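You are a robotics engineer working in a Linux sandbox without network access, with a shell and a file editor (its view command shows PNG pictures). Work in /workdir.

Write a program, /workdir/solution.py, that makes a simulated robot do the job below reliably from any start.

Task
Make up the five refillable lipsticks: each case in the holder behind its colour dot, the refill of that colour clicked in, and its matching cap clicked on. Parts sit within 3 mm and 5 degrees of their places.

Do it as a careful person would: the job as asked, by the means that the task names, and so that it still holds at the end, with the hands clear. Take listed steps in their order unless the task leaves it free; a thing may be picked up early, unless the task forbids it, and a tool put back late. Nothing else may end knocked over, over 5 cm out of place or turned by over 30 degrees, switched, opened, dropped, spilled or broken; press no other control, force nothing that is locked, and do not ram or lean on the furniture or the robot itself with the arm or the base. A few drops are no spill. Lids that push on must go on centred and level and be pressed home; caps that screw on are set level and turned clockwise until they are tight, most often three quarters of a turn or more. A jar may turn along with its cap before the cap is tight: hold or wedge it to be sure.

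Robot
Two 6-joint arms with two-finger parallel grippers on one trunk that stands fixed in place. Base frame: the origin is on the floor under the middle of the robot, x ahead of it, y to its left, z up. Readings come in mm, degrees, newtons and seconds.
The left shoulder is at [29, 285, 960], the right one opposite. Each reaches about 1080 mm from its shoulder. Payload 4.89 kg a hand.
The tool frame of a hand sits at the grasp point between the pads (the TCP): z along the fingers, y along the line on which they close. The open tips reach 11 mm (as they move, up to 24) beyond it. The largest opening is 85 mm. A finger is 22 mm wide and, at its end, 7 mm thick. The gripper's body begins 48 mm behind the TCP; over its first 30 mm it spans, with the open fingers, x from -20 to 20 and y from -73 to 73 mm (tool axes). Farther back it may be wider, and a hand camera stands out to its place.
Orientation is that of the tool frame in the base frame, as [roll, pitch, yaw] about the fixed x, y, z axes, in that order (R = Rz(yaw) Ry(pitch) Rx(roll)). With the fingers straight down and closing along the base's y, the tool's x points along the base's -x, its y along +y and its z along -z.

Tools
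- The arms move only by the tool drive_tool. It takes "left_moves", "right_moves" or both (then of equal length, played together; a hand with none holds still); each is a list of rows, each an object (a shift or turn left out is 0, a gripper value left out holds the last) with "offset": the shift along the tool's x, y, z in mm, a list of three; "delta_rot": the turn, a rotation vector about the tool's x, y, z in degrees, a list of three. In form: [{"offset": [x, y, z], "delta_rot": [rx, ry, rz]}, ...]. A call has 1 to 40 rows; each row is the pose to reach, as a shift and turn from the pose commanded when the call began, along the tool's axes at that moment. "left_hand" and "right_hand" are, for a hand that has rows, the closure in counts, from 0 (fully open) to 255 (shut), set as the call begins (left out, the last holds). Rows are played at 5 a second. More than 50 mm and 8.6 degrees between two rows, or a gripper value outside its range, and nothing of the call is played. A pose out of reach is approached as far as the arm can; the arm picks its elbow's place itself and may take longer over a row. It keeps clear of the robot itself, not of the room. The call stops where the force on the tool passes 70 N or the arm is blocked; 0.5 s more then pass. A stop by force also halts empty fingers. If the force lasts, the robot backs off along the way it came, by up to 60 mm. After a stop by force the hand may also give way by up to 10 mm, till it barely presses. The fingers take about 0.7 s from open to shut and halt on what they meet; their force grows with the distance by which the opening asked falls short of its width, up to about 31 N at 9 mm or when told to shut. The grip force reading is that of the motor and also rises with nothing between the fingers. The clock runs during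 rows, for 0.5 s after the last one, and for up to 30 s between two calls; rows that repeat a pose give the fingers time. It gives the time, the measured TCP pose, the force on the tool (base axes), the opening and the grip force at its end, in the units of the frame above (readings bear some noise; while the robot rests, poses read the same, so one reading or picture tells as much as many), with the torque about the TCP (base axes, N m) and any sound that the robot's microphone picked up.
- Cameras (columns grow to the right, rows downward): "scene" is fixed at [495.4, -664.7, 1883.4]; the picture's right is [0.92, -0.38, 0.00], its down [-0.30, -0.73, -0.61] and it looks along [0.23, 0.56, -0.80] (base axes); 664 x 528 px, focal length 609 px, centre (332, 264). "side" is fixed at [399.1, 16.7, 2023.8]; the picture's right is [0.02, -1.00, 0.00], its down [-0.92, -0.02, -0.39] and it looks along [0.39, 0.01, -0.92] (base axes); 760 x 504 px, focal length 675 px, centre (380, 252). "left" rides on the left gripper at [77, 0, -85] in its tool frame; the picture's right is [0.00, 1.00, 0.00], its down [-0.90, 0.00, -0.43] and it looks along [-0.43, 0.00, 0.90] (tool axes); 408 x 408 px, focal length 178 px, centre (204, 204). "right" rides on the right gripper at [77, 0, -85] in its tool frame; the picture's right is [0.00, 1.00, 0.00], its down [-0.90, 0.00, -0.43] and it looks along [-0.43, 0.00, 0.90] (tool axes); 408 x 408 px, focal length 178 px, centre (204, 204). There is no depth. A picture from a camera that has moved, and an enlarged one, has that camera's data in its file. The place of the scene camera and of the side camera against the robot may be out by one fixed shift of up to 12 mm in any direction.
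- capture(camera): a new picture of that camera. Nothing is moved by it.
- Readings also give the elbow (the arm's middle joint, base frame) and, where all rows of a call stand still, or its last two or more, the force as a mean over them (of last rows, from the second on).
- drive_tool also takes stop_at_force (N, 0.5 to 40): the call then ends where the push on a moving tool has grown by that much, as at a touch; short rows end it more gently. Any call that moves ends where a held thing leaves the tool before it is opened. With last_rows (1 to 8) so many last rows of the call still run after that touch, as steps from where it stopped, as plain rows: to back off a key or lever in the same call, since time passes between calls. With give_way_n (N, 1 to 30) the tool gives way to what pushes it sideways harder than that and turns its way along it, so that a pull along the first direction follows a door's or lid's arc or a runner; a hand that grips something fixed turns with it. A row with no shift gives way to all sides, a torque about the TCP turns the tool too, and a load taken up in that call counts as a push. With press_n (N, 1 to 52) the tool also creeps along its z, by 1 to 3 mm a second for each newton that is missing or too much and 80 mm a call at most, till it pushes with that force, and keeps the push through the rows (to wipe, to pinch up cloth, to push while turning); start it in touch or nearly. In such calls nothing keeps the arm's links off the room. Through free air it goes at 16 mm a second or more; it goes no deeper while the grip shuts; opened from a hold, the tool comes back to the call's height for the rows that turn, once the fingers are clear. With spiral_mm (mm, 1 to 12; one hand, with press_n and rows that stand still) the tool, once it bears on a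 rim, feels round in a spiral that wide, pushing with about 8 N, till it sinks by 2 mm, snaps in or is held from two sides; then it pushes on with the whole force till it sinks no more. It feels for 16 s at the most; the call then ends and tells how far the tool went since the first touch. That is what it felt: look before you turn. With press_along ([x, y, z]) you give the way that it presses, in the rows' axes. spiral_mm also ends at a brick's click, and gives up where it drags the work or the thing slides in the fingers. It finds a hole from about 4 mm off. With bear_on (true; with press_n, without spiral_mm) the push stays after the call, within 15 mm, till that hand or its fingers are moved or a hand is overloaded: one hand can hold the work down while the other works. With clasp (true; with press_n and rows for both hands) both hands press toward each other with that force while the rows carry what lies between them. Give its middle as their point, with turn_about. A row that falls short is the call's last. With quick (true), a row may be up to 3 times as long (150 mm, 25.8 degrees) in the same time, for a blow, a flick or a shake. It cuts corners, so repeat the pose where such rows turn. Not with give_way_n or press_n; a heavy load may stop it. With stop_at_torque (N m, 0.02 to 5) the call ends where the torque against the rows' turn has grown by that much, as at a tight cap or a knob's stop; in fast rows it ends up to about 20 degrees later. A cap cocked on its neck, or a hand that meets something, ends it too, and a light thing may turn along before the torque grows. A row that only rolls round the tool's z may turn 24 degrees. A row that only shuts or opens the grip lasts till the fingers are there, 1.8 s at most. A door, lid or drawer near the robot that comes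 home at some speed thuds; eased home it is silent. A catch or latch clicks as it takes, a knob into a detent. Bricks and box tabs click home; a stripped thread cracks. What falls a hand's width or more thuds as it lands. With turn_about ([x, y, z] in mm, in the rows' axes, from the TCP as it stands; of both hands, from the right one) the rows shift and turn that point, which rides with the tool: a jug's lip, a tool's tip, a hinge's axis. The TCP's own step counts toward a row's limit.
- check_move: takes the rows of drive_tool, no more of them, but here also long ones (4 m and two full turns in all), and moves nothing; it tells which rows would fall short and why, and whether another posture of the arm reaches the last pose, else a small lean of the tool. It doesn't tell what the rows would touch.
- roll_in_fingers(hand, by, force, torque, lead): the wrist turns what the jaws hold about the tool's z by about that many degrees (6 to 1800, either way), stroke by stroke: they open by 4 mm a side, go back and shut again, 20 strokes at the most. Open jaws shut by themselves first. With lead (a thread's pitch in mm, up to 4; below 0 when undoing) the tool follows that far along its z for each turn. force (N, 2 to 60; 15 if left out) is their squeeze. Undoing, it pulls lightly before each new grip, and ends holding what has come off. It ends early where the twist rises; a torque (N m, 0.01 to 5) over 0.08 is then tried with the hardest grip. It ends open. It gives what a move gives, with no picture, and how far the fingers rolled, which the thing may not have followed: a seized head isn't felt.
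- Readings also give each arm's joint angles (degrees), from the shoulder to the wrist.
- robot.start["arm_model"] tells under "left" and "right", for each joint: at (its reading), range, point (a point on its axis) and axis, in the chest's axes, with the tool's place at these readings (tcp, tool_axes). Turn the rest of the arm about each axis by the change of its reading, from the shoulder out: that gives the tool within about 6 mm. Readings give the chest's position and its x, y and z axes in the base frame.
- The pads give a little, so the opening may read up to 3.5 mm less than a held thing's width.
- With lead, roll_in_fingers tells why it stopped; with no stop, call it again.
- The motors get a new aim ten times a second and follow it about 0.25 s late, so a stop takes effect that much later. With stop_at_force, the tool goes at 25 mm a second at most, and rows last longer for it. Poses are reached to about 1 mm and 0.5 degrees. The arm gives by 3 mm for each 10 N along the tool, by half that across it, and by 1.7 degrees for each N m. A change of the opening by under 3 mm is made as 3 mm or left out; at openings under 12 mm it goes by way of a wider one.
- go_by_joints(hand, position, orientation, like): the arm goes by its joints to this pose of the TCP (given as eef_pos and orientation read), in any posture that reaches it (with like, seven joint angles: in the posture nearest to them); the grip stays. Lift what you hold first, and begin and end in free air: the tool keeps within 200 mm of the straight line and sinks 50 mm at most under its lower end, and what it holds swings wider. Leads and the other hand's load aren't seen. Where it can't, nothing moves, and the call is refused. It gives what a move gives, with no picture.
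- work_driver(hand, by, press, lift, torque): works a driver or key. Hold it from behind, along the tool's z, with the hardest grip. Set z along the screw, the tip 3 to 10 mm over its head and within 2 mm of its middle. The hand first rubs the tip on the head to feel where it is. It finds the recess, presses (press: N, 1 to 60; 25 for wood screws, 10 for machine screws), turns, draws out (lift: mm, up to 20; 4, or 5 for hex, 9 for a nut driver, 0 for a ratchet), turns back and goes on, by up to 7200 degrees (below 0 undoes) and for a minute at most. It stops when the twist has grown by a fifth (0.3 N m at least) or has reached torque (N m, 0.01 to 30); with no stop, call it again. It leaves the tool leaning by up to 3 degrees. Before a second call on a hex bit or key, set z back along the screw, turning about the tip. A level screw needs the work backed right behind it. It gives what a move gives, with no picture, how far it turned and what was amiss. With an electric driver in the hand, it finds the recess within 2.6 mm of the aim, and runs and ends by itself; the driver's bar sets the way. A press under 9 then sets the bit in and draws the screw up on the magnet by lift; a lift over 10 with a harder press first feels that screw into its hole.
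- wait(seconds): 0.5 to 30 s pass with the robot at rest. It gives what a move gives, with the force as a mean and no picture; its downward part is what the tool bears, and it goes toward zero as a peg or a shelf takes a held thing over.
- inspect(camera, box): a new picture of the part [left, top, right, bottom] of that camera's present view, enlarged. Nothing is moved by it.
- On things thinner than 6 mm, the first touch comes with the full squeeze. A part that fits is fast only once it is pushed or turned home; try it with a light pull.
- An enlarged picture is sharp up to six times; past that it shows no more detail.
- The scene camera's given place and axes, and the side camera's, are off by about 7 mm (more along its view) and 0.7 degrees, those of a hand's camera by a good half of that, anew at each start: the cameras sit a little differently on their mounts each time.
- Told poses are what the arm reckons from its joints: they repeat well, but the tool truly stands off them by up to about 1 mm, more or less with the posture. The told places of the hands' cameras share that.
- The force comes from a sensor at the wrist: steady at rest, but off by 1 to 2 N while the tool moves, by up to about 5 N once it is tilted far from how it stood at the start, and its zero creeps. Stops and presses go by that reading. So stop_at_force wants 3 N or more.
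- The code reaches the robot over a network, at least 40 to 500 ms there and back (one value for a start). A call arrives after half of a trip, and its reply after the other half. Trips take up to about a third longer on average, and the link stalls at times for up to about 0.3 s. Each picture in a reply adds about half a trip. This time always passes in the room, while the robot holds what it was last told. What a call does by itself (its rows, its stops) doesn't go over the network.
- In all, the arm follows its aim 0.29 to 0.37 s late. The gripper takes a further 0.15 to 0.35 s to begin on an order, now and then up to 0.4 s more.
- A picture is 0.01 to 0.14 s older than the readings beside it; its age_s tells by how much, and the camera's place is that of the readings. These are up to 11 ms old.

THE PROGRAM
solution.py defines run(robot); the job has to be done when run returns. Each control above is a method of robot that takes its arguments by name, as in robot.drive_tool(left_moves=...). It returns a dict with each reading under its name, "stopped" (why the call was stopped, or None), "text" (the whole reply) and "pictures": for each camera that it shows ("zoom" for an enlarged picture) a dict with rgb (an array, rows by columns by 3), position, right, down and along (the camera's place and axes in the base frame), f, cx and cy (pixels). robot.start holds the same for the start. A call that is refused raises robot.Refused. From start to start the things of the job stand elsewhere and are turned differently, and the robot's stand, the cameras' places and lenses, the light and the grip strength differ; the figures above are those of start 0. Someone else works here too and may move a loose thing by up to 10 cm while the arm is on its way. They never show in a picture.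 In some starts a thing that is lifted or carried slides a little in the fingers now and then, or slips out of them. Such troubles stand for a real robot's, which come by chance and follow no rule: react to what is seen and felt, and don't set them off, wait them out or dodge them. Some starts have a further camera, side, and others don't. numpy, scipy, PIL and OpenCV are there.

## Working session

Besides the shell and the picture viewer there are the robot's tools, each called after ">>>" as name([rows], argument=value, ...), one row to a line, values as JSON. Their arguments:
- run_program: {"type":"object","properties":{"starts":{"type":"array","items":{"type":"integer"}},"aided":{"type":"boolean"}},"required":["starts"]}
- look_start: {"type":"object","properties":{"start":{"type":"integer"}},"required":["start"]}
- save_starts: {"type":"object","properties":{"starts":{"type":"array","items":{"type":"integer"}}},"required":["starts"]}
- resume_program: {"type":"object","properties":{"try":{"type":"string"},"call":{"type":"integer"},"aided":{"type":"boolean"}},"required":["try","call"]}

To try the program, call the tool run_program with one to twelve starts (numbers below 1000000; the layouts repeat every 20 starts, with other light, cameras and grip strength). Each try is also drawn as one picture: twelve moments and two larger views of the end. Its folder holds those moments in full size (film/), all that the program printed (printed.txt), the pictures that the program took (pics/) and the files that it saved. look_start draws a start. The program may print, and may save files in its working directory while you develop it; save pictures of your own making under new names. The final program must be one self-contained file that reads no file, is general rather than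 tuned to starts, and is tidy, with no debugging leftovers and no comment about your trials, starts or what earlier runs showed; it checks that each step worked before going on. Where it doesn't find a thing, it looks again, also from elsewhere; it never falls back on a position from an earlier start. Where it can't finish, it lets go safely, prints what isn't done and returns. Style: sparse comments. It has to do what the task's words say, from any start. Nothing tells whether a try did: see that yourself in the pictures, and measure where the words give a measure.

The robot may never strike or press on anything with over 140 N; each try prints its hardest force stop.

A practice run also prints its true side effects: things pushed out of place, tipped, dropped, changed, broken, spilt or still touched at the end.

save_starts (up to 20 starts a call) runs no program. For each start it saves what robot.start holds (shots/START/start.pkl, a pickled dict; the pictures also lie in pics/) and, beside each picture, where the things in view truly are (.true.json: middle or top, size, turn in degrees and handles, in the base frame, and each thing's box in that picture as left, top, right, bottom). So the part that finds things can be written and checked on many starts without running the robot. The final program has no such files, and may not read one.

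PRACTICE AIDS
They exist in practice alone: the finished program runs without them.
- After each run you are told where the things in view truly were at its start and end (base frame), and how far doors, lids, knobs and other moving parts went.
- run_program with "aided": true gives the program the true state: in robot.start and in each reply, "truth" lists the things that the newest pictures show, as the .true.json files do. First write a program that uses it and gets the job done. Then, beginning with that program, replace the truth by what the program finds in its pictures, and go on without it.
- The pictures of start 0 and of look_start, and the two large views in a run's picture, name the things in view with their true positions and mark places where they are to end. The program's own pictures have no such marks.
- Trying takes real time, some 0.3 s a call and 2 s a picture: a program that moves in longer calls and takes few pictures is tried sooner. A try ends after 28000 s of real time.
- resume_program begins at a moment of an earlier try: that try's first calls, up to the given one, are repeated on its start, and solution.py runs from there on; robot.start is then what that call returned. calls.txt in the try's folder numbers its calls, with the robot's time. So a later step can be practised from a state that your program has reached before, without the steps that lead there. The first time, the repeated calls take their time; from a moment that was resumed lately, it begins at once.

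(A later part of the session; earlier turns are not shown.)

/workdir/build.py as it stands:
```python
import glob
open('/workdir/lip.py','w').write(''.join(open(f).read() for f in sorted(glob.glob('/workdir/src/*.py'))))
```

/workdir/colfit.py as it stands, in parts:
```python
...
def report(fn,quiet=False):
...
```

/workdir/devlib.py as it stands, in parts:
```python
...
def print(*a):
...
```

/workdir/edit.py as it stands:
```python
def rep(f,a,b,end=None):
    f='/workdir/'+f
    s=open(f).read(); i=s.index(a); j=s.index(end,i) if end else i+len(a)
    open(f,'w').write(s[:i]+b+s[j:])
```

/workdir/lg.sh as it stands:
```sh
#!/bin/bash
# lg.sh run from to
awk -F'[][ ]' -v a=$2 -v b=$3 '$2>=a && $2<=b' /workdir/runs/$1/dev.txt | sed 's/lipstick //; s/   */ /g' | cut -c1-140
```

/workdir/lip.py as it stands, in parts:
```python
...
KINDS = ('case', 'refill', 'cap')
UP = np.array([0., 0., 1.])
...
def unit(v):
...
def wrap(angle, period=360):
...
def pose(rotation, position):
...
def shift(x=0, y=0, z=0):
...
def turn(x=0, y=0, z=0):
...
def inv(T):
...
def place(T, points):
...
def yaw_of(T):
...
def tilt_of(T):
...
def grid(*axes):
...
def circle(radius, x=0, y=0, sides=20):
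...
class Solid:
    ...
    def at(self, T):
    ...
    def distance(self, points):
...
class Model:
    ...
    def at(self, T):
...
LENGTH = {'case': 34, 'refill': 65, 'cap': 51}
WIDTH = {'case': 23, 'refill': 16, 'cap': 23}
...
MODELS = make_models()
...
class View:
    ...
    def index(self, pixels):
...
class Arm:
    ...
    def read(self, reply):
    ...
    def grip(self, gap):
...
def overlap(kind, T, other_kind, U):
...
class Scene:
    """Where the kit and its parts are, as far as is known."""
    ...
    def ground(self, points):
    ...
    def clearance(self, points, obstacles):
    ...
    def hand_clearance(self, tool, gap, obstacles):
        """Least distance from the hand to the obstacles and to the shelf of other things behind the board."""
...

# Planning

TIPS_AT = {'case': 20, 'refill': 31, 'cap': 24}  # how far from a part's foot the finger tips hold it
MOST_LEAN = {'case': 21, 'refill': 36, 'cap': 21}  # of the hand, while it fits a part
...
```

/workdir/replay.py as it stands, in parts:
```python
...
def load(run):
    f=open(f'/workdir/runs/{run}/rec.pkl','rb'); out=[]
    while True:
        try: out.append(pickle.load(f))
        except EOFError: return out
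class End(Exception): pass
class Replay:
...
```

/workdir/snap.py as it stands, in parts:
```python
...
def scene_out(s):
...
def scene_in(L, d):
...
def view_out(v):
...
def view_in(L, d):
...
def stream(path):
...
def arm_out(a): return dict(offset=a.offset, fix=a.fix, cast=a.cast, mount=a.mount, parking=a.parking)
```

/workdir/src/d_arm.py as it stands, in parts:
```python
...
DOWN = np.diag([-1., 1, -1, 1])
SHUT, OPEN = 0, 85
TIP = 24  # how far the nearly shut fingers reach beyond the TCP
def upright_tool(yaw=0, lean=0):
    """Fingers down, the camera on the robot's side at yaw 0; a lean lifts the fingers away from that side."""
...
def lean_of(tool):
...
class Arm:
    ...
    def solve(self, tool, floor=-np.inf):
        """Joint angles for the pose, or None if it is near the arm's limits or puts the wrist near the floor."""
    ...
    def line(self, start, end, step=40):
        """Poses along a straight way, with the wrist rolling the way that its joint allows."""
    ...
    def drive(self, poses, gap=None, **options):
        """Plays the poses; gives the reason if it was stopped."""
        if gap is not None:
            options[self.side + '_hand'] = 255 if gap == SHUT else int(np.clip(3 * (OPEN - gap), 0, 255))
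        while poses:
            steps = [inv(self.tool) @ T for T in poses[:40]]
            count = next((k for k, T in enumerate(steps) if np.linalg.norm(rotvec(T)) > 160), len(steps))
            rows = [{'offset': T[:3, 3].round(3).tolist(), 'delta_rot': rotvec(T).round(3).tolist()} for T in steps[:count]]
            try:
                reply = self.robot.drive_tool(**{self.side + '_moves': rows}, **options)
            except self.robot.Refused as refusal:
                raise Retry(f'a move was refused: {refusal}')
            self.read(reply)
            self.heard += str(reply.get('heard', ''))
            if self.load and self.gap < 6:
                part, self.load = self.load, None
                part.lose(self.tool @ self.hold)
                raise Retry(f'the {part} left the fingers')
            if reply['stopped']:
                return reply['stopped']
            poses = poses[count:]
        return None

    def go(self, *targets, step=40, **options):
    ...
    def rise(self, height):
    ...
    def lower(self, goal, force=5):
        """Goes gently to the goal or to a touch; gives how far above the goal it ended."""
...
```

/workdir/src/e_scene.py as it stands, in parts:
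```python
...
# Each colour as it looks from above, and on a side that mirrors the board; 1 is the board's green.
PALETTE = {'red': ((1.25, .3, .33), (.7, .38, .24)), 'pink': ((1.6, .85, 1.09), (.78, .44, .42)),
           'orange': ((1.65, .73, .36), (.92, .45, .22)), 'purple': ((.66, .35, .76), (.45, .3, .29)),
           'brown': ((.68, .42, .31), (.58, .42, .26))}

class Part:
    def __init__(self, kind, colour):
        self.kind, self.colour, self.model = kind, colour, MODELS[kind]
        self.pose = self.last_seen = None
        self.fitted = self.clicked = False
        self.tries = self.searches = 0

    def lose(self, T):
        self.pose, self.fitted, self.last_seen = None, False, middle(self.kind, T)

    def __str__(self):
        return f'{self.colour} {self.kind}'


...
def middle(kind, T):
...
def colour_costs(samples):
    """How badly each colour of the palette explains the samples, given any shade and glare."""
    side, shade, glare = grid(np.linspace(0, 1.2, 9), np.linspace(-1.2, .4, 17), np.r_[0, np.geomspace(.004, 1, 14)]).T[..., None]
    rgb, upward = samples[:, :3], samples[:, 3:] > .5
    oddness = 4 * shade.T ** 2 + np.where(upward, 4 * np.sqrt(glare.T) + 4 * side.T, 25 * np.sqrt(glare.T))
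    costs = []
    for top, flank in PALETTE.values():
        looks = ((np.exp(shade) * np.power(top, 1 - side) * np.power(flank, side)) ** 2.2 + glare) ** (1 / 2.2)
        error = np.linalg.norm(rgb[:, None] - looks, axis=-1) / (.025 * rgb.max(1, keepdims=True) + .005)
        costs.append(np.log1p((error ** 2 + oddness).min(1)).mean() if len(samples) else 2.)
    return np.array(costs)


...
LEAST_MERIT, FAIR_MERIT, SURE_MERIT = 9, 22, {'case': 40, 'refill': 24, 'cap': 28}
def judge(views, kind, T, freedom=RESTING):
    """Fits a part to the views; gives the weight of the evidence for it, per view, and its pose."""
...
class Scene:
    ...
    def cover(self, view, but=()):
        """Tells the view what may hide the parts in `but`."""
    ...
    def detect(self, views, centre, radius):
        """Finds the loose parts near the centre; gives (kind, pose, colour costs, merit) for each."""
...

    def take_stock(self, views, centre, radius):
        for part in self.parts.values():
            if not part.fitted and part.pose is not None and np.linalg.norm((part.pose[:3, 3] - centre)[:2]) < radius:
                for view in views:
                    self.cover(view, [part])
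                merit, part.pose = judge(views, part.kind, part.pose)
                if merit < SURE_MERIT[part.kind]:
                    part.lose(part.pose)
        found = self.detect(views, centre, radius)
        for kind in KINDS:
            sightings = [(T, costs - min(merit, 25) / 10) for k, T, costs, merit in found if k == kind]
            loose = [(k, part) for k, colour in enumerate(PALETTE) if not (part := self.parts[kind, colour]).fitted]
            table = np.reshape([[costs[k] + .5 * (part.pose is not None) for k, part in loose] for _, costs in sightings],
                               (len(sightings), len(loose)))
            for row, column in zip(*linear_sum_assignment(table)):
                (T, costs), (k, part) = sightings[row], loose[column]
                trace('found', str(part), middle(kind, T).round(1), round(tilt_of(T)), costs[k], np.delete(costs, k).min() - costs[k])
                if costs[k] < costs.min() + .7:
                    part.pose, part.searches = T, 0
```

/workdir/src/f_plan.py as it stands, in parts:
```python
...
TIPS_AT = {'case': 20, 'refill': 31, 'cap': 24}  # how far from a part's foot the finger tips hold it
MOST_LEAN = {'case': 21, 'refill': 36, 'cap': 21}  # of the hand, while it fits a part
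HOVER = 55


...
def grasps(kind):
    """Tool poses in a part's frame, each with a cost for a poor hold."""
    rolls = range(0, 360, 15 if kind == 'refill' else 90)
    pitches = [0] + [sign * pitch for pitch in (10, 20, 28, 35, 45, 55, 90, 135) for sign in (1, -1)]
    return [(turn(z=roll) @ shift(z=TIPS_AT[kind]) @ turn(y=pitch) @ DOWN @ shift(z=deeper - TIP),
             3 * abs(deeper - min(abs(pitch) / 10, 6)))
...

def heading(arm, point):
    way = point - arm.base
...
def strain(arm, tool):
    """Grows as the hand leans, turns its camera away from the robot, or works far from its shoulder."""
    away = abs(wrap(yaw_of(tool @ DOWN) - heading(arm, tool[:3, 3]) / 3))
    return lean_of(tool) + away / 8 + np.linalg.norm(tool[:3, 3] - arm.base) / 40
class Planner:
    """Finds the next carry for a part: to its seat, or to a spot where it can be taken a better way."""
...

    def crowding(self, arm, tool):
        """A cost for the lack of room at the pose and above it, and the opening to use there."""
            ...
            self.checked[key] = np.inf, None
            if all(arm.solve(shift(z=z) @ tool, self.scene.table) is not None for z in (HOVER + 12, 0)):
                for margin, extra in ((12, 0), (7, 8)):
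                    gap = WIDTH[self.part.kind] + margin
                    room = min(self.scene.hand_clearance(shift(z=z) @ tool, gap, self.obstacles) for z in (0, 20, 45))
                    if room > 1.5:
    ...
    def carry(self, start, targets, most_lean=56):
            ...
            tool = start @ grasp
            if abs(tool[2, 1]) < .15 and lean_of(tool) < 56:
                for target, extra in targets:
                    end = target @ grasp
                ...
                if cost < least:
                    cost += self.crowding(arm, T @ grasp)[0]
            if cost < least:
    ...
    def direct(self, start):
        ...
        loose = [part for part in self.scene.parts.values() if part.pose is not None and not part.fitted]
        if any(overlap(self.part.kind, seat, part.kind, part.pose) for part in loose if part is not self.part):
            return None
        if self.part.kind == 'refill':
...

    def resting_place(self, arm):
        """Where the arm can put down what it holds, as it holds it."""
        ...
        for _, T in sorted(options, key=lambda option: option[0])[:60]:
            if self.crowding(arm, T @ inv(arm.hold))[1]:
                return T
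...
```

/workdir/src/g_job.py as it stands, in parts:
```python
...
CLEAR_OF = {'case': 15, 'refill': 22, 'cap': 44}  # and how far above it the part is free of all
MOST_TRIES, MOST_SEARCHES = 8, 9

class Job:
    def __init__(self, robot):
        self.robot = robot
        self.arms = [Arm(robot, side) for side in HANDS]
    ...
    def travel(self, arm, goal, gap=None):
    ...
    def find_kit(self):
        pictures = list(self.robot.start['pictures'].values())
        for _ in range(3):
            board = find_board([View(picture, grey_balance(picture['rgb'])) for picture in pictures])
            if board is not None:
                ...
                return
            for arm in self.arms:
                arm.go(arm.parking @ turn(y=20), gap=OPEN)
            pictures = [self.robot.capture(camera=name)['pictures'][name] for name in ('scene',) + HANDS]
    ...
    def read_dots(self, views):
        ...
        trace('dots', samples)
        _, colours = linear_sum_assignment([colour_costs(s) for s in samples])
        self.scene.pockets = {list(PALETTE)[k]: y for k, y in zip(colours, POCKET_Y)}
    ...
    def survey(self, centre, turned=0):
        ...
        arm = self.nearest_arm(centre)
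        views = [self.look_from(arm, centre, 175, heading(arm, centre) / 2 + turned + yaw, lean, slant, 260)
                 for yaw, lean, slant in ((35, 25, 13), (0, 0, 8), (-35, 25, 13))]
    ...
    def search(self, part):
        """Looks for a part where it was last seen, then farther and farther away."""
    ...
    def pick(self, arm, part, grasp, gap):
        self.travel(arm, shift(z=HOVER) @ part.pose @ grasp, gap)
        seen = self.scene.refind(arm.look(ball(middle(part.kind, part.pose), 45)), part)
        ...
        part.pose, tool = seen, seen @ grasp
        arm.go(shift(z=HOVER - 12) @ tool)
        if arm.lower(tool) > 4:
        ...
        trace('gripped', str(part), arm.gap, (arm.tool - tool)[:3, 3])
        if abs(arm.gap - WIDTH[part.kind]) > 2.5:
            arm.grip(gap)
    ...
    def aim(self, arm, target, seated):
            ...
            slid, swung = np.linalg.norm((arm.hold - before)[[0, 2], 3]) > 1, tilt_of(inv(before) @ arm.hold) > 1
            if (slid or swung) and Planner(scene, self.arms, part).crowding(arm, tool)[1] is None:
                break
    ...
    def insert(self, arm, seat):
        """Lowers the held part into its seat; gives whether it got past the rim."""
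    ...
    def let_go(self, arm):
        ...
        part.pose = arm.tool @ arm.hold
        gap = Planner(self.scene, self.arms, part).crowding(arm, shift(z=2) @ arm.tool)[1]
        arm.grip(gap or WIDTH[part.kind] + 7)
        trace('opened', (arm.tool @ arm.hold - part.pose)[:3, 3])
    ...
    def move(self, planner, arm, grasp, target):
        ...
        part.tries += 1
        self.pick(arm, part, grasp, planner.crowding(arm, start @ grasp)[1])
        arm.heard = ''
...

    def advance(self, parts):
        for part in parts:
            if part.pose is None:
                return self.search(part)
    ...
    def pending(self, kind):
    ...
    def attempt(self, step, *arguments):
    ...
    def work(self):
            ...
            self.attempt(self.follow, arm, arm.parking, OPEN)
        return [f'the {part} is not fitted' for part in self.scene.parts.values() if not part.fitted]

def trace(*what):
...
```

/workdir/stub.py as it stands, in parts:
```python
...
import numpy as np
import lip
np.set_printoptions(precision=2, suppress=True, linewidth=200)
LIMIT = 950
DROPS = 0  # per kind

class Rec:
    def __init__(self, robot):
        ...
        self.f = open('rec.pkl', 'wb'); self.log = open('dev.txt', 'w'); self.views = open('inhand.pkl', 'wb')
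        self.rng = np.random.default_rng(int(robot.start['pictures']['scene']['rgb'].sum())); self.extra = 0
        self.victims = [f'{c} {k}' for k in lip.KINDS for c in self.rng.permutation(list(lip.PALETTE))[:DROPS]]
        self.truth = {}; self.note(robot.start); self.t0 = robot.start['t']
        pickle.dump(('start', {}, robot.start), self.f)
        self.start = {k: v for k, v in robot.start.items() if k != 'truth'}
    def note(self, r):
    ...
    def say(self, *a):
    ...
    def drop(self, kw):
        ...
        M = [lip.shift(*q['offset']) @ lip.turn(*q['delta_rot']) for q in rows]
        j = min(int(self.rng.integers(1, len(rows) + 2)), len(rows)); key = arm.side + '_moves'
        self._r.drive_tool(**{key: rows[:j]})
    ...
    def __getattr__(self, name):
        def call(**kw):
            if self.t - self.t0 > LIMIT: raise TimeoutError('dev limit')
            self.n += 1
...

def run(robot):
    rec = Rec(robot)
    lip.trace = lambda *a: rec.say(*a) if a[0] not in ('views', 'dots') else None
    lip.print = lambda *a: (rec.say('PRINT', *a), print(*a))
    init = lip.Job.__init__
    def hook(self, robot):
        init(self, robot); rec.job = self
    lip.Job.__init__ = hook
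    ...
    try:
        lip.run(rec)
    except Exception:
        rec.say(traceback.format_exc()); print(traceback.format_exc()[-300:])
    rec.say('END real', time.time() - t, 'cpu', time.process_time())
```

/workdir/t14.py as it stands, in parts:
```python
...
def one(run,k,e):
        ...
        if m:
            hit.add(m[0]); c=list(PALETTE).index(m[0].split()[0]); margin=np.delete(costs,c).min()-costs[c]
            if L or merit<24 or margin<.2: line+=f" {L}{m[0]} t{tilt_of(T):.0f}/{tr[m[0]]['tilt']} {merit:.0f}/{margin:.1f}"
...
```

```bash
cd /workdir && python3 - <<'EOF'
import sys; sys.path.insert(0,'/workdir')
from edit import rep
rep('src/e_scene.py', "PALETTE = {", """PALETTE = {'red': ((1.25, .3, .33), (.7, .35, .24)), 'pink': ((1.6, .85, 1.09), (.78, .44, .39)),
           'orange': ((1.65, .73, .36), (.92, .45, .23)), 'purple': ((.66, .35, .76), (.45, .3, .31)),
           'brown': ((.68, .42, .31), (.59, .43, .25))}
""", end="\n\nclass Part")
rep('src/e_scene.py', "    side, shade, glare = grid(", """    trials = grid(np.linspace(0, 1.2, 9), np.linspace(-1.2, .4, 17), np.r_[0, np.geomspace(.004, 1, 14)])
    mirror, shade, glare = trials.T
    rgb, upward = samples[:, :3], samples[:, 3:] > .5
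    oddness = np.where(upward, 6 * shade ** 2 + 4 * np.sqrt(glare) + 4 * mirror, 12 * (shade + .8 * (1 - mirror)) ** 2 + 40 * glare)
    mirror, shade, glare = trials.T[..., None]
    costs = []
    for top, flank in PALETTE.values():
        looks = ((np.exp(shade) * np.power(top, 1 - mirror) * np.power(flank, mirror)) ** 2.2 + glare) ** (1 / 2.2)
        error = np.linalg.norm(rgb[:, None] - looks, axis=-1) / (.02 * rgb.max(1, keepdims=True) + .005)
""", end="        costs.append(")
rep('src/e_scene.py', "    def take_stock(", '''    def take_stock(self, views, centre, radius):
        """Checks the loose parts known to be near the centre, and puts names to the others that show there."""
        loose = [part for part in self.parts.values() if not part.fitted]
        for part in loose[:]:
            if part.pose is not None and np.linalg.norm((part.pose[:3, 3] - centre)[:2]) < radius:
                for view in views:
                    self.cover(view, [part])
                merit, T = judge(views, part.kind, part.pose)
                if merit > SURE_MERIT[part.kind]:
                    part.pose = T
                    loose.remove(part)
                else:
                    part.lose(part.pose)
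        found = self.detect(views, centre, radius)
        for kind in KINDS:
            sightings = [(T, dict(zip(PALETTE, costs - costs.min())), costs.min(), min(merit / FAIR_MERIT, 1))
                         for k, T, costs, merit in found if k == kind]
            parts = [part for part in loose if part.kind == kind]
            table = [[least + excess[part.colour] - 2.5 * trust + (part.pose is not None) for part in parts]
                     for _, excess, least, trust in sightings]
            for row, column in zip(*linear_sum_assignment(np.reshape(table, (len(sightings), len(parts))))):
                (T, excess, _, trust), part = sightings[row], parts[column]
                trace('found', str(part), middle(kind, T).round(1), round(tilt_of(T)), trust, excess[part.colour], sorted(excess.values())[1])
                if excess[part.colour] < 1.5 * trust and (part.pose is None or trust == 1):
                    part.pose, part.searches = T, 0
''', end="\n\n# Planning") if False else None
s=open('src/e_scene.py').read(); i=s.index("    def take_stock(")
open('src/e_scene.py','w').write(s[:i]+'''    def take_stock(self, views, centre, radius):
        """Checks the loose parts known to be near the centre, and puts names to the others that show there."""
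        unsure = [part for part in self.parts.values() if not part.fitted]
        for part in unsure[:]:
            if part.pose is not None and np.linalg.norm((part.pose[:3, 3] - centre)[:2]) < radius:
                for view in views:
                    self.cover(view, [part])
                merit, T = judge(views, part.kind, part.pose)
                if merit > SURE_MERIT[part.kind]:
                    part.pose = T
                    unsure.remove(part)
                else:
                    part.lose(part.pose)
        found = self.detect(views, centre, radius)
        for kind in KINDS:
            sightings = [(T, costs, min(merit / FAIR_MERIT, 1)) for k, T, costs, merit in found if k == kind]
            parts = [part for part in unsure if part.kind == kind]
            table = [[costs[part.colour] - 2.5 * trust + (part.pose is not None) for part in parts] for _, costs, trust in sightings]
            for row, column in zip(*linear_sum_assignment(np.reshape(table, (len(sightings), len(parts))))):
                (T, costs, trust), part = sightings[row], parts[column]
                doubt = costs[part.colour] - min(costs.values())
                trace('found', str(part), middle(kind, T).round(1), round(tilt_of(T)), trust, doubt, np.diff(sorted(costs.values()))[0])
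                if doubt < 1.5 * trust and (part.pose is None or trust == 1):
                    part.pose, part.searches = T, 0
''')
rep('src/e_scene.py', "    costs = []\n    for top, flank in PALETTE.values():", "    costs = {}\n    for colour, (top, flank) in PALETTE.items():")
rep('src/e_scene.py', "        costs.append(np.log1p((error ** 2 + oddness).min(1)).mean() if len(samples) else 2.)\n    return np.array(costs)", "        costs[colour] = np.log1p((error ** 2 + oddness).min(1)).mean() if len(samples) else 2.\n    return costs")
rep('src/g_job.py', "[colour_costs(s) for s in samples]", "[list(colour_costs(s).values()) for s in samples]")
rep('t14.py', "margin=np.delete(costs,c)", "costs=np.array(list(costs.values())); margin=np.delete(costs,c)")
EOF
python3 build.py; cat > t17.py <<'EOF'
import sys, lip as L, numpy as np
from itertools import permutations
from replay import Replay, End
for run in sys.argv[1:]:
    R = Replay(run); job = L.Job(R)
    def tr(*a):
        if a[0]=='dots':
            M=np.array([list(L.colour_costs(s).values()) for s in a[1]])
            print(run, M.diagonal().round(1), round(min(M[range(5),p].sum()-M.trace() for p in permutations(range(5)) if p!=(0,1,2,3,4)),2), flush=True); raise End()
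    L.trace=tr
    try: job.work()
    except End: pass
EOF
export OMP_NUM_THREADS=1; (python3 t17.py 014_start{2,3,4,5,6,7,8,9} > /tmp/a.txt 2>&1 &); python3 t17.py 014_start{11,14,15} 017_start{200,210,216,218}; python3 -c "
from colfit import *
report(lambda s: np.array(list(lip.colour_costs(s).values())))"; cat /tmp/a.txt
```

```text
014_start11 [0.8 1.1 1.2 1.4 1.2] 4.36
014_start14 [1.4 1.5 2.  1.6 1.5] 3.3
014_start15 [0.9 1.1 1.4 1.6 1.3] 4.57
017_start200 [0.8 1.3 1.2 1.3 1. ] 4.62
017_start210 [1.3 1.4 1.4 1.6 1.4] 3.93
017_start216 [1.5 1.5 2.  1.7 1.5] 3.41
017_start218 [1.3 1.4 1.4 1.1 1.2] 4.24
case joint [1.47 1.73 2.08] single [-0.82 -0.1   0.32  1.16] late 166 [-0.39 -0.19 -0.04  0.15  1.05] 10
refill joint [2.58 3.06 3.63] single [0.51 0.77 1.   1.74] late 63 [0.49 0.58 0.7  0.87 1.44] 0
cap joint [3.11 3.3  3.6 ] single [0.59 0.71 0.95 1.73] late 103 [0.54 0.88 0.95 1.08 1.76] 0
014_start2 [1.3 1.  1.5 1.7 1.3] 4.31
014_start3 [1.3 1.6 1.9 1.3 1.4] 3.24
014_start4 [1.1 1.2 1.7 1.4 1.3] 4.26
014_start5 [0.7 1.3 1.7 1.4 1.1] 4.34
014_start6 [1.6 1.7 1.2 1.2 1.5] 3.22
014_start7 [1.1 1.5 2.4 1.4 1.2] 3.06
014_start8 [1.  1.4 1.5 1.4 1.5] 3.67
```

```bash
cd /workdir && python3 - <<'EOF'
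import sys; sys.path.insert(0,'/workdir')
from edit import rep
rep('src/f_plan.py', "def heading(arm, point):", '''def backed_off(tool, distance):
    """The pose that far up along the faces of the pads."""
    return shift(*distance * unit(UP - tool[:3, 1] * tool[2, 1])) @ tool


def heading(arm, point):''')
rep('src/f_plan.py', "arm.solve(shift(z=z) @ tool, self.scene.table)", "arm.solve(backed_off(tool, z), self.scene.table)")
rep('src/f_plan.py', "hand_clearance(shift(z=z) @ tool, gap, self.obstacles)", "hand_clearance(backed_off(tool, z), gap, self.obstacles)")
rep('src/f_plan.py', "            if abs(tool[2, 1]) < .15 and lean_of(tool) < 56:\n", "            if abs(tool[2, 1]) < .6 and lean_of(tool) < 56:\n                poor += 100 * abs(tool[2, 1])\n")
rep('src/f_plan.py', """        if any(overlap(self.part.kind, seat, part.kind, part.pose) for part in loose if part is not self.part):
            return None""", """        blocked = any(overlap(self.part.kind, seat, part.kind, part.pose) for part in loose if part is not self.part)
        if blocked or abs(wrap(tilt_of(start), 90)) > 4:
            return None""")
rep('src/f_plan.py', "    def resting_place(self, arm):", '''    def drag(self, start):
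        """For a part that is hemmed in: (arm, pose of the shut fingers on top of it, stroke toward the open), or None."""
        scene, kind = self.scene, self.part.kind
        axis = place(start, np.linspace(0, LENGTH[kind], 9)[:, None] * UP)
        walls = [solid for solid in self.obstacles if solid.high[2] > axis[:, 2].min() + 3]
        strokes = [s for s in np.c_[circle(STROKE), np.zeros(20)] if scene.ground(axis[4] + s) == scene.ground(axis[4])]
        stroke = max(strokes, key=lambda s: sum(scene.clearance(point[None] + s, walls) for point in axis))
        skin = place(start, self.part.model.edges[self.part.model.edges[:, 2] < LENGTH[kind] - 20 * (kind == 'refill'), :3])
        top = skin[skin[:, 2] > skin[:, 2].max() - 1.5].mean(0)
        options = []
        for arm, ahead, a in product(self.arms, (-3, 1, 5, 8), range(0, 360, 90)):
            yaw = np.degrees(np.arctan2(stroke[1], stroke[0])) + a
            tool = shift(*top + ahead * unit(stroke) + TIP * UP) @ upright_tool(yaw)
            room = min(scene.hand_clearance(shift(*s) @ tool, SHUT, self.obstacles) for s in (0 * UP, 20 * UP, stroke))
            if room > 1.5 and (ahead < 5 or a % 180 == 0) and arm.solve(tool, scene.table) is not None:
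                options.append((strain(arm, tool) + 3 * ahead, arm, tool, stroke))
        return min(options, key=lambda option: option[0])[1:] if options else None

    def resting_place(self, arm):''')
rep('src/f_plan.py', "HOVER = 55\n", "HOVER, STROKE = 55, 14\n")
rep('src/g_job.py', "self.travel(arm, shift(z=HOVER) @ part.pose @ grasp, gap)", "self.travel(arm, backed_off(part.pose @ grasp, HOVER), gap)")
rep('src/g_job.py', "arm.go(shift(z=HOVER - 12) @ tool)", "arm.go(backed_off(tool, HOVER - 12))")
rep('src/g_job.py', "    def advance(self, parts):", '''    def drag(self, part, arm, tool, stroke):
        trace('DRAG', str(part), arm.side, tool[:3, 3], yaw_of(tool @ DOWN), stroke)
        part.tries += 1
        self.travel(arm, shift(z=25) @ tool, SHUT)
        part.lose(part.pose)
        arm.go(shift(z=8) @ tool)
        if 1 < arm.lower(shift(z=-5) @ tool, 3) < 8:
            arm.drive(arm.line(arm.tool, shift(*stroke) @ arm.tool, 1.5), press_n=4)
        trace('dragged', (arm.tool - tool)[:3, 3])
        arm.rise(HOVER)

    def advance(self, parts):
        """Takes one step with one of the parts; those that have strayed onto or against the holder come first."""
        for part in parts:
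            if part.pose is None:
                return self.search(part)
        holder, = MODELS['holder'].at(self.scene.holder)
        strays = [part for part in parts if holder.distance(middle(part.kind, part.pose) * [1, 1, 0] + holder.middle * UP) < 22]
        for group in (strays, sorted(set(parts) - set(strays), key=lambda part: (tilt_of(part.pose) > 20, parts.index(part)))):
            planners = [Planner(self.scene, self.arms, part) for part in group]
            for plan, planner in product((Planner.direct, Planner.staged), planners):
                if step := plan(planner, planner.part.pose):
                    return self.move(planner, *step)
            for planner in planners:
                if step := planner.drag(planner.part.pose):
                    return self.drag(planner.part, *step)
''', end="        for part in parts:\n            part.tries += MOST_TRIES")
rep('src/g_job.py', "MOST_TRIES, MOST_SEARCHES = 8, 9", "MOST_TRIES, MOST_SEARCHES = 12, 9")
rep('src/g_job.py', """        for _ in range(3):
            for kind in KINDS:""", """        return self.assemble()

    def assemble(self):
        for _ in range(3):
            for kind in KINDS:""")
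rep('src/d_arm.py', "if self.load and self.gap < 6:", "if self.load and (self.gap < 6 or 'left the tool' in str(reply['stopped'])):")

# dev stub: snapshots, resume
rep('stub.py', "import lip\n", "import lip, snap\n")
rep('stub.py', "DROPS = 0  # per kind\n", "DROPS = 0  # per kind\nRESUME = None\n")
rep('stub.py', "int(robot.start['pictures']['scene']['rgb'].sum()))", "int(first['pictures']['scene']['rgb'].sum()) + int(time.time()))")
rep('stub.py', "    def __init__(self, robot):\n        self._r", "    def __init__(self, robot, first):\n        self._r")
rep('stub.py', """self.note(robot.start); self.t0 = robot.start['t']
        pickle.dump(('start', {}, robot.start), self.f)
        self.start = {k: v for k, v in robot.start.items() if k != 'truth'}""", """self.note(robot.start); self.t0 = robot.start.get('t', 0)
        pickle.dump(('start', {}, first), self.f)
        self.start = {k: v for k, v in first.items() if k != 'truth'}""")
rep('stub.py', "    rec = Rec(robot)\n", """    rec = Rec(robot, pickle.load(open(f'/workdir/runs/{RESUME[0]}/rec.pkl', 'rb'))[2] if RESUME else robot.start)
    stock, out = lip.Scene.take_stock, open('stock.pkl', 'wb')
    def take_stock(self, views, centre, radius):
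        rec.say('STOCK', rec.stocks, 'real call', rec.n + rec.extra); rec.stocks += 1
        pickle.dump(dict(n=rec.n, scene=snap.scene_out(self), views=[snap.view_out(v) for v in views], centre=centre, radius=radius, truth=dict(rec.truth), arms=[snap.arm_out(a) for a in rec.job.arms]), out); out.flush()
        return stock(self, views, centre, radius)
    lip.Scene.take_stock = take_stock; rec.stocks = 0
""")
rep('stub.py', "        lip.run(rec)\n", """        if RESUME:
            e = snap.stream(f'/workdir/runs/{RESUME[0]}/stock.pkl')[RESUME[1]]
            job = lip.Job(rec); r = rec.wait(seconds=.5); rec.t0 = r['t']
            for arm, d in zip(job.arms, e['arms']): vars(arm).update(d); arm.read(r)
            job.scene = snap.scene_in(lip, e['scene'])
            for p in job.scene.parts.values(): p.tries = p.searches = 0
            print(job.assemble())
        else:
            lip.run(rec)
""")
rep('stub.py', "if self.t - self.t0 > LIMIT:", "if self.t0 and self.t - self.t0 > LIMIT or not RESUME and self.t > LIMIT:")
EOF
python3 build.py; cat > mk.sh <<'EOF'
#!/bin/bash
# mk.sh LIMIT DROPS [run stock]
cd /workdir; python3 build.py
R=None; [ -n "$3" ] && R="('$3', $4)"
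sed "s/^LIMIT = .*/LIMIT = $1/; s/^DROPS = .*/DROPS = $2/; s/^RESUME = .*/RESUME = $R/" stub.py > solution.py
EOF
chmod +x mk.sh; python3 - <<'EOF'
import snap,re
for run in ('015_start1','015_start16','015_start12','015_start18'):
    L=open(f'runs/{run}/dev.txt').read().splitlines()
    dr=[int(re.match(r'\[(\d+)',l)[1]) for l in L if ' DROP ' in l]
    print(run,[(k,e['n']+3*sum(d<=e['n'] for d in dr)) for k,e in enumerate(snap.stream(f'runs/{run}/stock.pkl')[:21])])
    print([l[:60] for l in L if ' DROP ' in l])
EOF
```

```text
015_start1 [(0, 39), (1, 46), (2, 63), (3, 103), (4, 211), (5, 250), (6, 297), (7, 345), (8, 383)]
['[53 110s] DROP red case 11 13 calls 56', '[90 193s] DROP orange case 7 19 calls 96', '[189 424s] DROP purple refill 2 11 calls 198', '[223 502s] DROP brown refill 4 6 calls 235', '[272 623s] DROP red cap 4 8 calls 287', '[317 727s] DROP purple cap 3 22 calls 335']
015_start16 [(0, 40), (1, 47), (2, 93), (3, 110), (4, 116), (5, 122), (6, 128), (7, 134), (8, 141), (9, 148), (10, 155), (11, 161), (12, 218), (13, 267), (14, 306), (15, 344), (16, 372), (17, 414)]
['[82 160s] DROP orange case 13 19 calls 85', '[97 199s] DROP purple case 15 15 calls 103', '[247 519s] DROP pink refill 9 11 calls 256', '[279 586s] DROP brown refill 4 6 calls 291', '[345 785s] DROP red cap 8 8 calls 360']
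015_start12 [(0, 40), (1, 47), (2, 64), (3, 133), (4, 139), (5, 145), (6, 151), (7, 157), (8, 163), (9, 170), (10, 176), (11, 182), (12, 232), (13, 264), (14, 323), (15, 360)]
['[54 121s] DROP red case 10 13 calls 57', '[119 274s] DROP brown case 14 20 calls 125', '[212 510s] DROP orange refill 16 19 calls 221', '[241 585s] DROP purple refill 9 9 calls 253', '[297 722s] DROP purple cap 22 23 calls 312', '[329 810s] DROP orange cap 2 17 calls 347']
015_start18 [(0, 39), (1, 46), (2, 77), (3, 83), (4, 100), (5, 106), (6, 112), (7, 118), (8, 124), (9, 131), (10, 138), (11, 145), (12, 152), (13, 192), (14, 238), (15, 285), (16, 291), (17, 298), (18, 305), (19, 320), (20, 326)]
['[67 115s] DROP pink case 11 11 calls 70', '[87 159s] DROP orange case 13 21 calls 93', '[217 424s] DROP pink refill 11 11 calls 226', '[260 510s] DROP brown refill 3 6 calls 272', '[518 1028s] DROP red cap 1 8 calls 533']
```

```bash
cd /workdir && python3 - <<'EOF'
import sys; sys.path.insert(0,'/workdir')
from edit import rep
rep('stub.py', "def run(robot):\n", """def run(robot):
    global RESUME
    if RESUME:
        r = robot.wait(seconds=.5); here = [np.array(r[s + '_eef_pos']) for s in lip.HANDS]
        RESUME = min(RESUME, key=lambda c: min(np.linalg.norm(snap.stream(f'/workdir/runs/{c[0]}/stock.pkl')[c[1]]['views'][-1]['tool'][:3, 3] - p) for p in here))
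        print(RESUME)
""")
rep('mk.sh', """R="('$3', $4)\"""", """R="$3\"""")
EOF
./mk.sh 170 0 "[('015_start1',6),('015_start16',13),('015_start12',3),('015_start18',4),('015_start18',15)]"; grep -n "^RESUME" solution.py
```

```text
8:RESUME = [('015_start1',6),('015_start16',13),('015_start12',3),('015_start18',4),('015_start18',15)]
```

>>> resume_program(try="015_start12", call=133, aided=true)

```text
start 12: the program ran to its end; ended at 477 s after 73 calls; force stops 0; side effects: lip refill orange is still touched; picture: runs/018_start12/film.png
truly, at the start (base frame, mm): red lipstick case middle [667.0, 257.0, 786.0], turned -102.0 degrees; pink lipstick case middle [661.0, 161.0, 786.0], turned 114.0 degrees; orange lipstick case middle [679.0, 383.0, 786.0], turned -62.0 degrees; purple lipstick case middle [667.0, 203.0, 786.0], turned -81.0 degrees; brown lipstick case middle [667.0, 311.0, 786.0], turned -74.0 degrees; red lipstick refill middle [685.0, -323.0, 801.0], turned -90.0 degrees; pink lipstick refill middle [729.0, -179.0, 801.0], turned -90.0 degrees; orange lipstick refill middle [729.0, -371.0, 801.0], turned -90.0 degrees; purple lipstick refill middle [729.0, -275.0, 801.0], turned -90.0 degrees; brown lipstick refill middle [685.0, -227.0, 801.0], turned -90.0 degrees; red lipstick cap middle [747.0, 149.0, 794.0], turned -80.0 degrees; pink lipstick cap middle [747.0, 311.0, 794.0], turned -86.0 degrees; orange lipstick cap middle [745.0, 216.0, 780.0], turned -132.0 degrees; purple lipstick cap middle [747.0, 365.0, 794.0], turned -98.0 degrees; brown lipstick cap middle [747.0, 257.0, 794.0], turned -104.0 degrees; lipstick kit board middle [707.0, -10.0, 773.0], turned -90.0 degrees
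truly, at the end (base frame, mm): red lipstick case middle [712.0, 82.0, 798.0], turned -90.0 degrees; pink lipstick case middle [713.0, 36.0, 798.0], turned 180.0 degrees; orange lipstick case middle [713.0, -10.0, 798.0], turned -90.0 degrees; purple lipstick case middle [713.0, -56.0, 798.0], turned -90.0 degrees; brown lipstick case middle [712.0, -102.0, 798.0], turned 180.0 degrees; red lipstick refill middle [712.0, 82.0, 826.0], turned -90.0 degrees; pink lipstick refill middle [713.0, 36.0, 826.0], turned -90.0 degrees; orange lipstick refill middle [713.0, -10.0, 825.0], turned -90.0 degrees; purple lipstick refill middle [729.0, -275.0, 801.0], turned -90.0 degrees; brown lipstick refill middle [685.0, -227.0, 801.0], turned -90.0 degrees; red lipstick cap middle [747.0, 149.0, 794.0], turned -80.0 degrees; pink lipstick cap middle [747.0, 311.0, 794.0], turned -86.0 degrees; orange lipstick cap middle [745.0, 216.0, 780.0], turned -7.0 degrees; purple lipstick cap middle [747.0, 365.0, 794.0], turned -98.0 degrees; brown lipstick cap middle [747.0, 257.0, 794.0], turned -104.0 degrees; lipstick holder middle [706.0, -10.0, 782.0], turned -90.0 degrees
('015_start12', 3)
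ows}, **options)
  File "solution.py", line 57, in call
    if self.t0 and self.t - self.t0 > LIMIT or not RESUME and self.t > LIMIT: raise TimeoutError('dev limit')
                                                                              ^^^^^^^^^^^^^^^^^^^^^^^^^^^^^^^
TimeoutError: dev limit
```

>>> resume_program(try="015_start1", call=297, aided=true)

```text
start 1: the program ran to its end; ended at 819 s after 64 calls; force stops 0; side effects: lip cap orange is still touched; picture: runs/019_start1/film.png
truly, at the start (base frame, mm): red lipstick case middle [717.0, 307.0, 786.0], turned -102.0 degrees; pink lipstick case middle [717.0, 199.0, 786.0], turned -95.0 degrees; orange lipstick case middle [717.0, 415.0, 786.0], turned -88.0 degrees; purple lipstick case middle [717.0, 253.0, 786.0], turned -81.0 degrees; brown lipstick case middle [717.0, 361.0, 786.0], turned -74.0 degrees; red lipstick refill middle [735.0, -273.0, 801.0], turned -90.0 degrees; pink lipstick refill middle [779.0, -129.0, 801.0], turned -90.0 degrees; orange lipstick refill middle [779.0, -321.0, 801.0], turned -90.0 degrees; purple lipstick refill middle [779.0, -225.0, 801.0], turned -90.0 degrees; brown lipstick refill middle [735.0, -177.0, 801.0], turned -90.0 degrees; red lipstick cap middle [797.0, 199.0, 794.0], turned -80.0 degrees; pink lipstick cap middle [797.0, 361.0, 794.0], turned -86.0 degrees; orange lipstick cap middle [797.0, 253.0, 794.0], turned -92.0 degrees; purple lipstick cap middle [797.0, 415.0, 794.0], turned -98.0 degrees; brown lipstick cap middle [797.0, 307.0, 794.0], turned -104.0 degrees; eye pencil middle [919.0, -318.0, 835.0], turned -89.0 degrees
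truly, at the end (base frame, mm): red lipstick case middle [765.0, 134.0, 798.0], turned -86.0 degrees; pink lipstick case middle [769.0, 88.0, 798.0], turned -86.0 degrees; orange lipstick case middle [771.0, 42.0, 798.0], turned -86.0 degrees; purple lipstick case middle [774.0, -4.0, 798.0], turned -86.0 degrees; brown lipstick case middle [778.0, -49.0, 798.0], turned -86.0 degrees; red lipstick refill middle [765.0, 134.0, 826.0], turned -86.0 degrees; pink lipstick refill middle [769.0, 88.0, 826.0], turned -86.0 degrees; orange lipstick refill middle [771.0, 42.0, 826.0], turned -87.0 degrees; purple lipstick refill middle [774.0, -4.0, 826.0], turned -89.0 degrees; brown lipstick refill middle [778.0, -49.0, 826.0], turned -67.0 degrees; red lipstick cap middle [748.0, 180.0, 780.0], turned -91.0 degrees; pink lipstick cap middle [769.0, 88.0, 841.0], turned -86.0 degrees; orange lipstick cap middle [772.0, 43.0, 892.0], turned -86.0 degrees; purple lipstick cap middle [797.0, 415.0, 794.0], turned -98.0 degrees; brown lipstick cap middle [797.0, 307.0, 794.0], turned -104.0 degrees; lipstick holder middle [766.0, 42.0, 782.0], turned -86.0 degrees
('015_start1', 6)
ows}, **options)
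  File "solution.py", line 57, in call
    if self.t0 and self.t - self.t0 > LIMIT or not RESUME and self.t > LIMIT: raise TimeoutError('dev limit')
                                                                              ^^^^^^^^^^^^^^^^^^^^^^^^^^^^^^^
TimeoutError: dev limit
```

```bash
cd /workdir && ./lg.sh 018_start12 0 40; echo; ./lg.sh 019_start1 0 45
```

```text
[7 316s] STOCK 0 real call 7
[7 316s] leaning case [705. -36. 822.] 53 67.64
[7 316s] found brown case [704.7 -36.2 822. ] 53 1 0.0 0.96
[7 316s] MOVE brown case right lean 19 35 yaw 92 0 to [ 645. -100. 768.] 0
[9 327s] refind brown case 40.78 [0.26 0.63 0. ] [-0.13 -0.01 -0.23]
[12 337s] gripped brown case 23.1 [ 0.43 0.08 -0.05]
[15 345s] track brown case 16.39 16.39 [-0.4 0.25 -0.34] 0.26
[17 350s] drive_tool touch 
[17 350s] set down brown case -0.84
[18 352s] opened [-0. -0.02 0.1 ]
[19 353s] MOVE brown case right lean 0 0 yaw 0 0 to [ 713. -101. 780.] 0
[21 356s] refind brown case 55.58 [ 1.25 0.72 -0.2 ] [ 0. -0.1 -0.35]
[24 366s] gripped brown case 23.1 [-0.06 -0.26 0.15]
[27 369s] track brown case 36.45 36.45 [-0.43 0.57 0.18] -0.32
[27 369s] holder [-0.23 -0.27 0.16] 0.17 0.59 161 0.93
[29 376s] drive_tool touch 
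[29 376s] lowered case -0.2 [0.15 0.1 ]
[31 379s] opened [0. 0. 0.1]
[33 381s] holder [ 0.2 0.06 -0.08] 0.12 0.64 193 0.9
[33 381s] refind brown case 34.24 [-0.48 -0.09 0.06] [-0.18 0.21 -0.77]
[33 381s] MOVE red refill right lean 0 0 yaw 15 15 to [712. 82. 793.] 0
[35 385s] refind red refill 50.37 [ 0.2 0.29 -0.04] [0.05 0.01 0.13]
[38 395s] gripped red refill 16.0 [ 0.68 0.18 -0.08]

[7 658s] STOCK 0 real call 7
[7 658s] found red cap [750.6 180. 781. ] 90 1 0.0 1.64
[7 658s] DRAG red cap left [755.05 179.04 816.29] -18.0 [-13.31 4.33 0. ]
[10 679s] drive_tool touch 
[11 682s] dragged [-11.85 3.76 -0.19]
[18 693s] STOCK 1 real call 18
[18 693s] found red cap [750.2 180.3 780.9] 90 1 0.0 1.62
[18 693s] DRAG red cap left [754.69 179.33 816.26] -18.0 [-13.31 4.33 0. ]
[21 714s] drive_tool touch 
[22 718s] dragged [-12.29 4.17 -0.26]
[29 729s] STOCK 2 real call 29
[29 729s] found red cap [749.7 180.2 780.6] 90 1 0.0 1.67
[29 729s] DRAG red cap left [754.17 179.3 815.98] -18.0 [-13.31 4.33 0. ]
[32 749s] drive_tool touch 
[33 752s] dragged [-12.57 3.9 0.42]
[40 764s] STOCK 3 real call 40
[40 764s] found red cap [749. 180.8 780.9] 90 1 0.0 1.76
[40 764s] MOVE pink cap left lean 0 0 yaw 4 4 to [769. 88. 816.] 0
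[42 769s] refind pink cap 58.81 [ 0.74 -0.24 -0.15] [ 0.06 -0.14 -0.1 ]
[45 779s] gripped pink cap 22.8 [0.21 0.12 0.44]
```

```bash
cd /workdir && python3 - <<'EOF'
import sys; sys.path.insert(0,'/workdir')
from edit import rep
rep('src/f_plan.py', "    return [(turn(z=roll) @ shift(z=TIPS_AT", '''    across = [(turn(z=roll) @ shift(z=TIPS_AT[kind]) @ turn(y=pitch) @ DOWN @ shift(z=deeper - TIP),
               3 * abs(deeper - min(abs(pitch) / 10, 6)))
              for roll, pitch, deeper in product(rolls, pitches, (-3, 0, 3, 6)) if deeper <= abs(pitch) / 7]
    endwise = [(turn(z=roll) @ shift(z=LENGTH[kind] / 2) @ turn(x=end) @ turn(y=pitch) @ DOWN @ shift(aside, 0, 5 - TIP),
                100 + 2 * abs(aside))
               for roll, end, pitch, aside in product(rolls, (90, -90), (0, 20, -20), (0, 4, -4))]
    return across if kind == 'refill' else across + endwise


def span(kind, grasp):
    return LENGTH[kind] if abs(grasp[2, 1]) > .7 else WIDTH[kind]
''', end="\n\ndef backed_off")
rep('src/f_plan.py', "    def crowding(self, arm, tool):", '''    def crowding(self, arm, T, grasp):
        """A cost for the lack of room to grasp the part at that pose, and the opening to use there."""
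        tool = T @ grasp
''', end="        key = arm")
rep('src/f_plan.py', "gap = WIDTH[self.part.kind] + margin", "gap = span(self.part.kind, grasp) + margin")
rep('src/f_plan.py', "self.crowding(arm, T @ grasp)[0]", "self.crowding(arm, T, grasp)[0]")
rep('src/f_plan.py', "self.crowding(arm, T @ inv(arm.hold))[1]", "self.crowding(arm, T, inv(arm.hold))[1]")
rep('src/f_plan.py', "    def drag(self, start):", '''    def roll(self, start):
        """For a hemmed-in refill: (arm, pose of the shut fingers on its sleeve, stroke toward the open), or None."""
        if self.part.kind != 'refill' or abs(tilt_of(start) - 90) > 10:
            return None
        scene, centre = self.scene, place(start, 24 * UP)
        walls = [solid for solid in self.obstacles if solid.high[2] > centre[2]]
        way = max((side * unit(np.cross(start[:3, 2], UP)) for side in (1, -1)),
                  key=lambda way: scene.clearance(place(start, np.outer([0, 15, 30, 45], UP)) + 5 * way, walls))
        options = []
        for arm, ahead, a in product(self.arms, (0, 3, 6, 8), (0, 180)):
            tool = shift(*centre + ahead * way + (WIDTH['refill'] / 2 + TIP) * UP) @ upright_tool(heading(way) + a)
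            room = min(scene.hand_clearance(shift(*s) @ tool, SHUT, self.obstacles) for s in (0 * UP, 20 * UP, STROKE * way))
            if room > 1.5 and arm.solve(tool, scene.table) is not None:
                options.append((strain(arm, tool) + 3 * ahead, arm, tool, STROKE * way))
        borne = scene.ground(centre + STROKE * way * .7) == scene.ground(centre)
        return min(options, key=lambda option: option[0])[1:] if options and borne else None

''', end="    def resting_place(")
rep('src/f_plan.py', """def heading(arm, point):
    way = point - arm.base
""", """def heading(way):
""")
rep('src/f_plan.py', "heading(arm, tool[:3, 3])", "heading(tool[:3, 3] - arm.base)")
rep('src/g_job.py', "heading(arm, centre)", "heading(centre - arm.base)")
rep('src/g_job.py', "if abs(arm.gap - WIDTH[part.kind]) > 2.5:", "if abs(arm.gap - span(part.kind, grasp)) > 2.5:")
rep('src/g_job.py', "crowding(arm, tool)[1] is None", "crowding(arm, target, inv(arm.hold))[1] is None")
rep('src/g_job.py', """crowding(arm, shift(z=2) @ arm.tool)[1]
        arm.grip(gap or WIDTH[part.kind] + 7)""", """crowding(arm, shift(z=2) @ part.pose, inv(arm.hold))[1]
        arm.grip(gap or arm.gap + 7)""")
rep('src/g_job.py', "planner.crowding(arm, start @ grasp)[1]", "planner.crowding(arm, start, grasp)[1]")
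rep('src/g_job.py', "    def drag(self, part", "    def roll(self, part")
rep('src/g_job.py', """planner.drag(planner.part.pose):
                    return self.drag(""", """planner.roll(planner.part.pose):
                    return self.roll(""")
rep('src/g_job.py', "MOST_TRIES, MOST_SEARCHES = 12, 9", "MOST_TRIES, MOST_SEARCHES = 8, 9")
rep('src/g_job.py', "    def assemble(self):", '''    def assemble(self):
        """Fits all cases, then the refills, then the caps; goes round again as long as that gets further."""
        parts, best = self.scene.parts.values(), 0
        while True:
            for kind in KINDS:
                while pending := self.pending(kind):
                    if not self.attempt(self.advance, pending) and kind != 'case':
                        self.attempt(self.check, PALETTE)
            self.attempt(self.check, PALETTE)
            count = sum(part.fitted for part in parts)
            if count == len(parts) or count <= best:
                break
            best = count
            for part in parts:
                part.tries = part.searches = 0
''', end="        for arm in self.arms:\n            self.attempt(self.follow")
rep('src/g_job.py', "for part in self.scene.parts.values() if not part.fitted]", "for part in parts if not part.fitted]")
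rep('stub.py', "raise TimeoutError('dev limit')", "sys.exit()")
rep('stub.py', "    except Exception:\n", "    except SystemExit:\n        print('dev limit')\n    except Exception:\n")
EOF
python3 build.py; cat > t18.py <<'EOF'
"""offline plan for loose parts in a snapshot"""
from crop import *
from replay import Replay
run,k=sys.argv[1],int(sys.argv[2])
e=snap.stream(f'runs/{run}/stock.pkl')[k]; s=snap.scene_in(lip,e['scene']); views=[snap.view_in(lip,d) for d in e['views']]
class R: start=pickle.load(open(f'runs/{run}/rec.pkl','rb'))[2]
job=Job(R); job.scene=s
for arm,d in zip(job.arms,e['arms']): vars(arm).update(d)
got=[]; lip.trace=lambda *a:(got.append(a[1]),print(*a)) if a[0]=='found' else None
s.take_stock(views,e['centre'],170)
for p in s.parts.values():
    if str(p) in got and p.pose is not None:
        pl=Planner(s,job.arms,p)
        for plan in (pl.direct,pl.staged,pl.roll):
            t0=time.time(); step=plan(p.pose)
            if step and plan==pl.roll: print(p,'roll',step[0].side,step[1][:3,3],step[2])
            elif step:
                arm,g,T=step; tool=p.pose@g; print(p,plan.__name__,arm.side,'span',span(p.kind,g),'lean',round(lean_of(tool)),'side',tool[2,1].round(2),pl.crowding(arm,p.pose,g),T[:3,3],round(tilt_of(T)),f'{time.time()-t0:.1f}s'); break
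            else: print(p,plan.__name__,'none',f'{time.time()-t0:.1f}s')
EOF
python3 t18.py 015_start1 6; python3 t18.py 015_start16 13; python3 t18.py 015_start18 4;  python3 t18.py 015_start18 15
```

```text
found red cap [750.7 180.  780.8] 90 1 0.0 1.5558651585405376
red cap direct none 0.0s
red cap staged left span 51 lean 0 side 0.0 (0, 63) [768.31 217.28 781.25] 90 1.9s
found purple case [ 857.2 -106.3  803. ] 43 1 0.0 2.059602655709819
found pink refill [880.2   4.7 803. ] 90 1 0.0 1.3933221509576854
purple case direct none 0.0s
purple case staged right span 23 lean 33 side 0.03 (np.float64(9.39341297761689), 30) [793.38 -91.1  767.91] 0 0.8s
pink refill direct none 0.1s
pink refill staged none 28.7s
pink refill roll none 0.1s
found pink case [765.3  87.7 807.6] 16 1 0.0 1.0548371461313648
found orange case [752.2 127.2 832.1] 1 1 0.0 1.4919354891980983
pink case direct none 0.0s
pink case staged left span 23 lean 16 side -0.26 (0, 35) [693.72  70.02 768.68] 0 0.4s
orange case direct left span 23 lean 1 side -0.01 (0, 35) [761.66  40.05 780.68] 0 0.0s
found brown refill [750.6 -84.8 800.5] 30 1 0.0 1.2634896491395164
brown refill direct none 0.0s
brown refill staged right span 16 lean 10 side -0.02 (0, 28) [693.83 -49.98 768.68] 0 3.9s
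```

```bash
cd /workdir && python3 - <<'EOF'
import sys; sys.path.insert(0,'/workdir')
from edit import rep
rep('src/f_plan.py', "        borne = scene.ground(centre + STROKE * way * .7) == scene.ground(centre)\n", "")
rep('src/f_plan.py', "if options and borne else None", "if options else None")
EOF
./mk.sh 130 0 "[('015_start1',6),('015_start16',13)]"; python3 t18.py 015_start16 13 | tail -1
```

```text
pink refill roll none 0.1s
```

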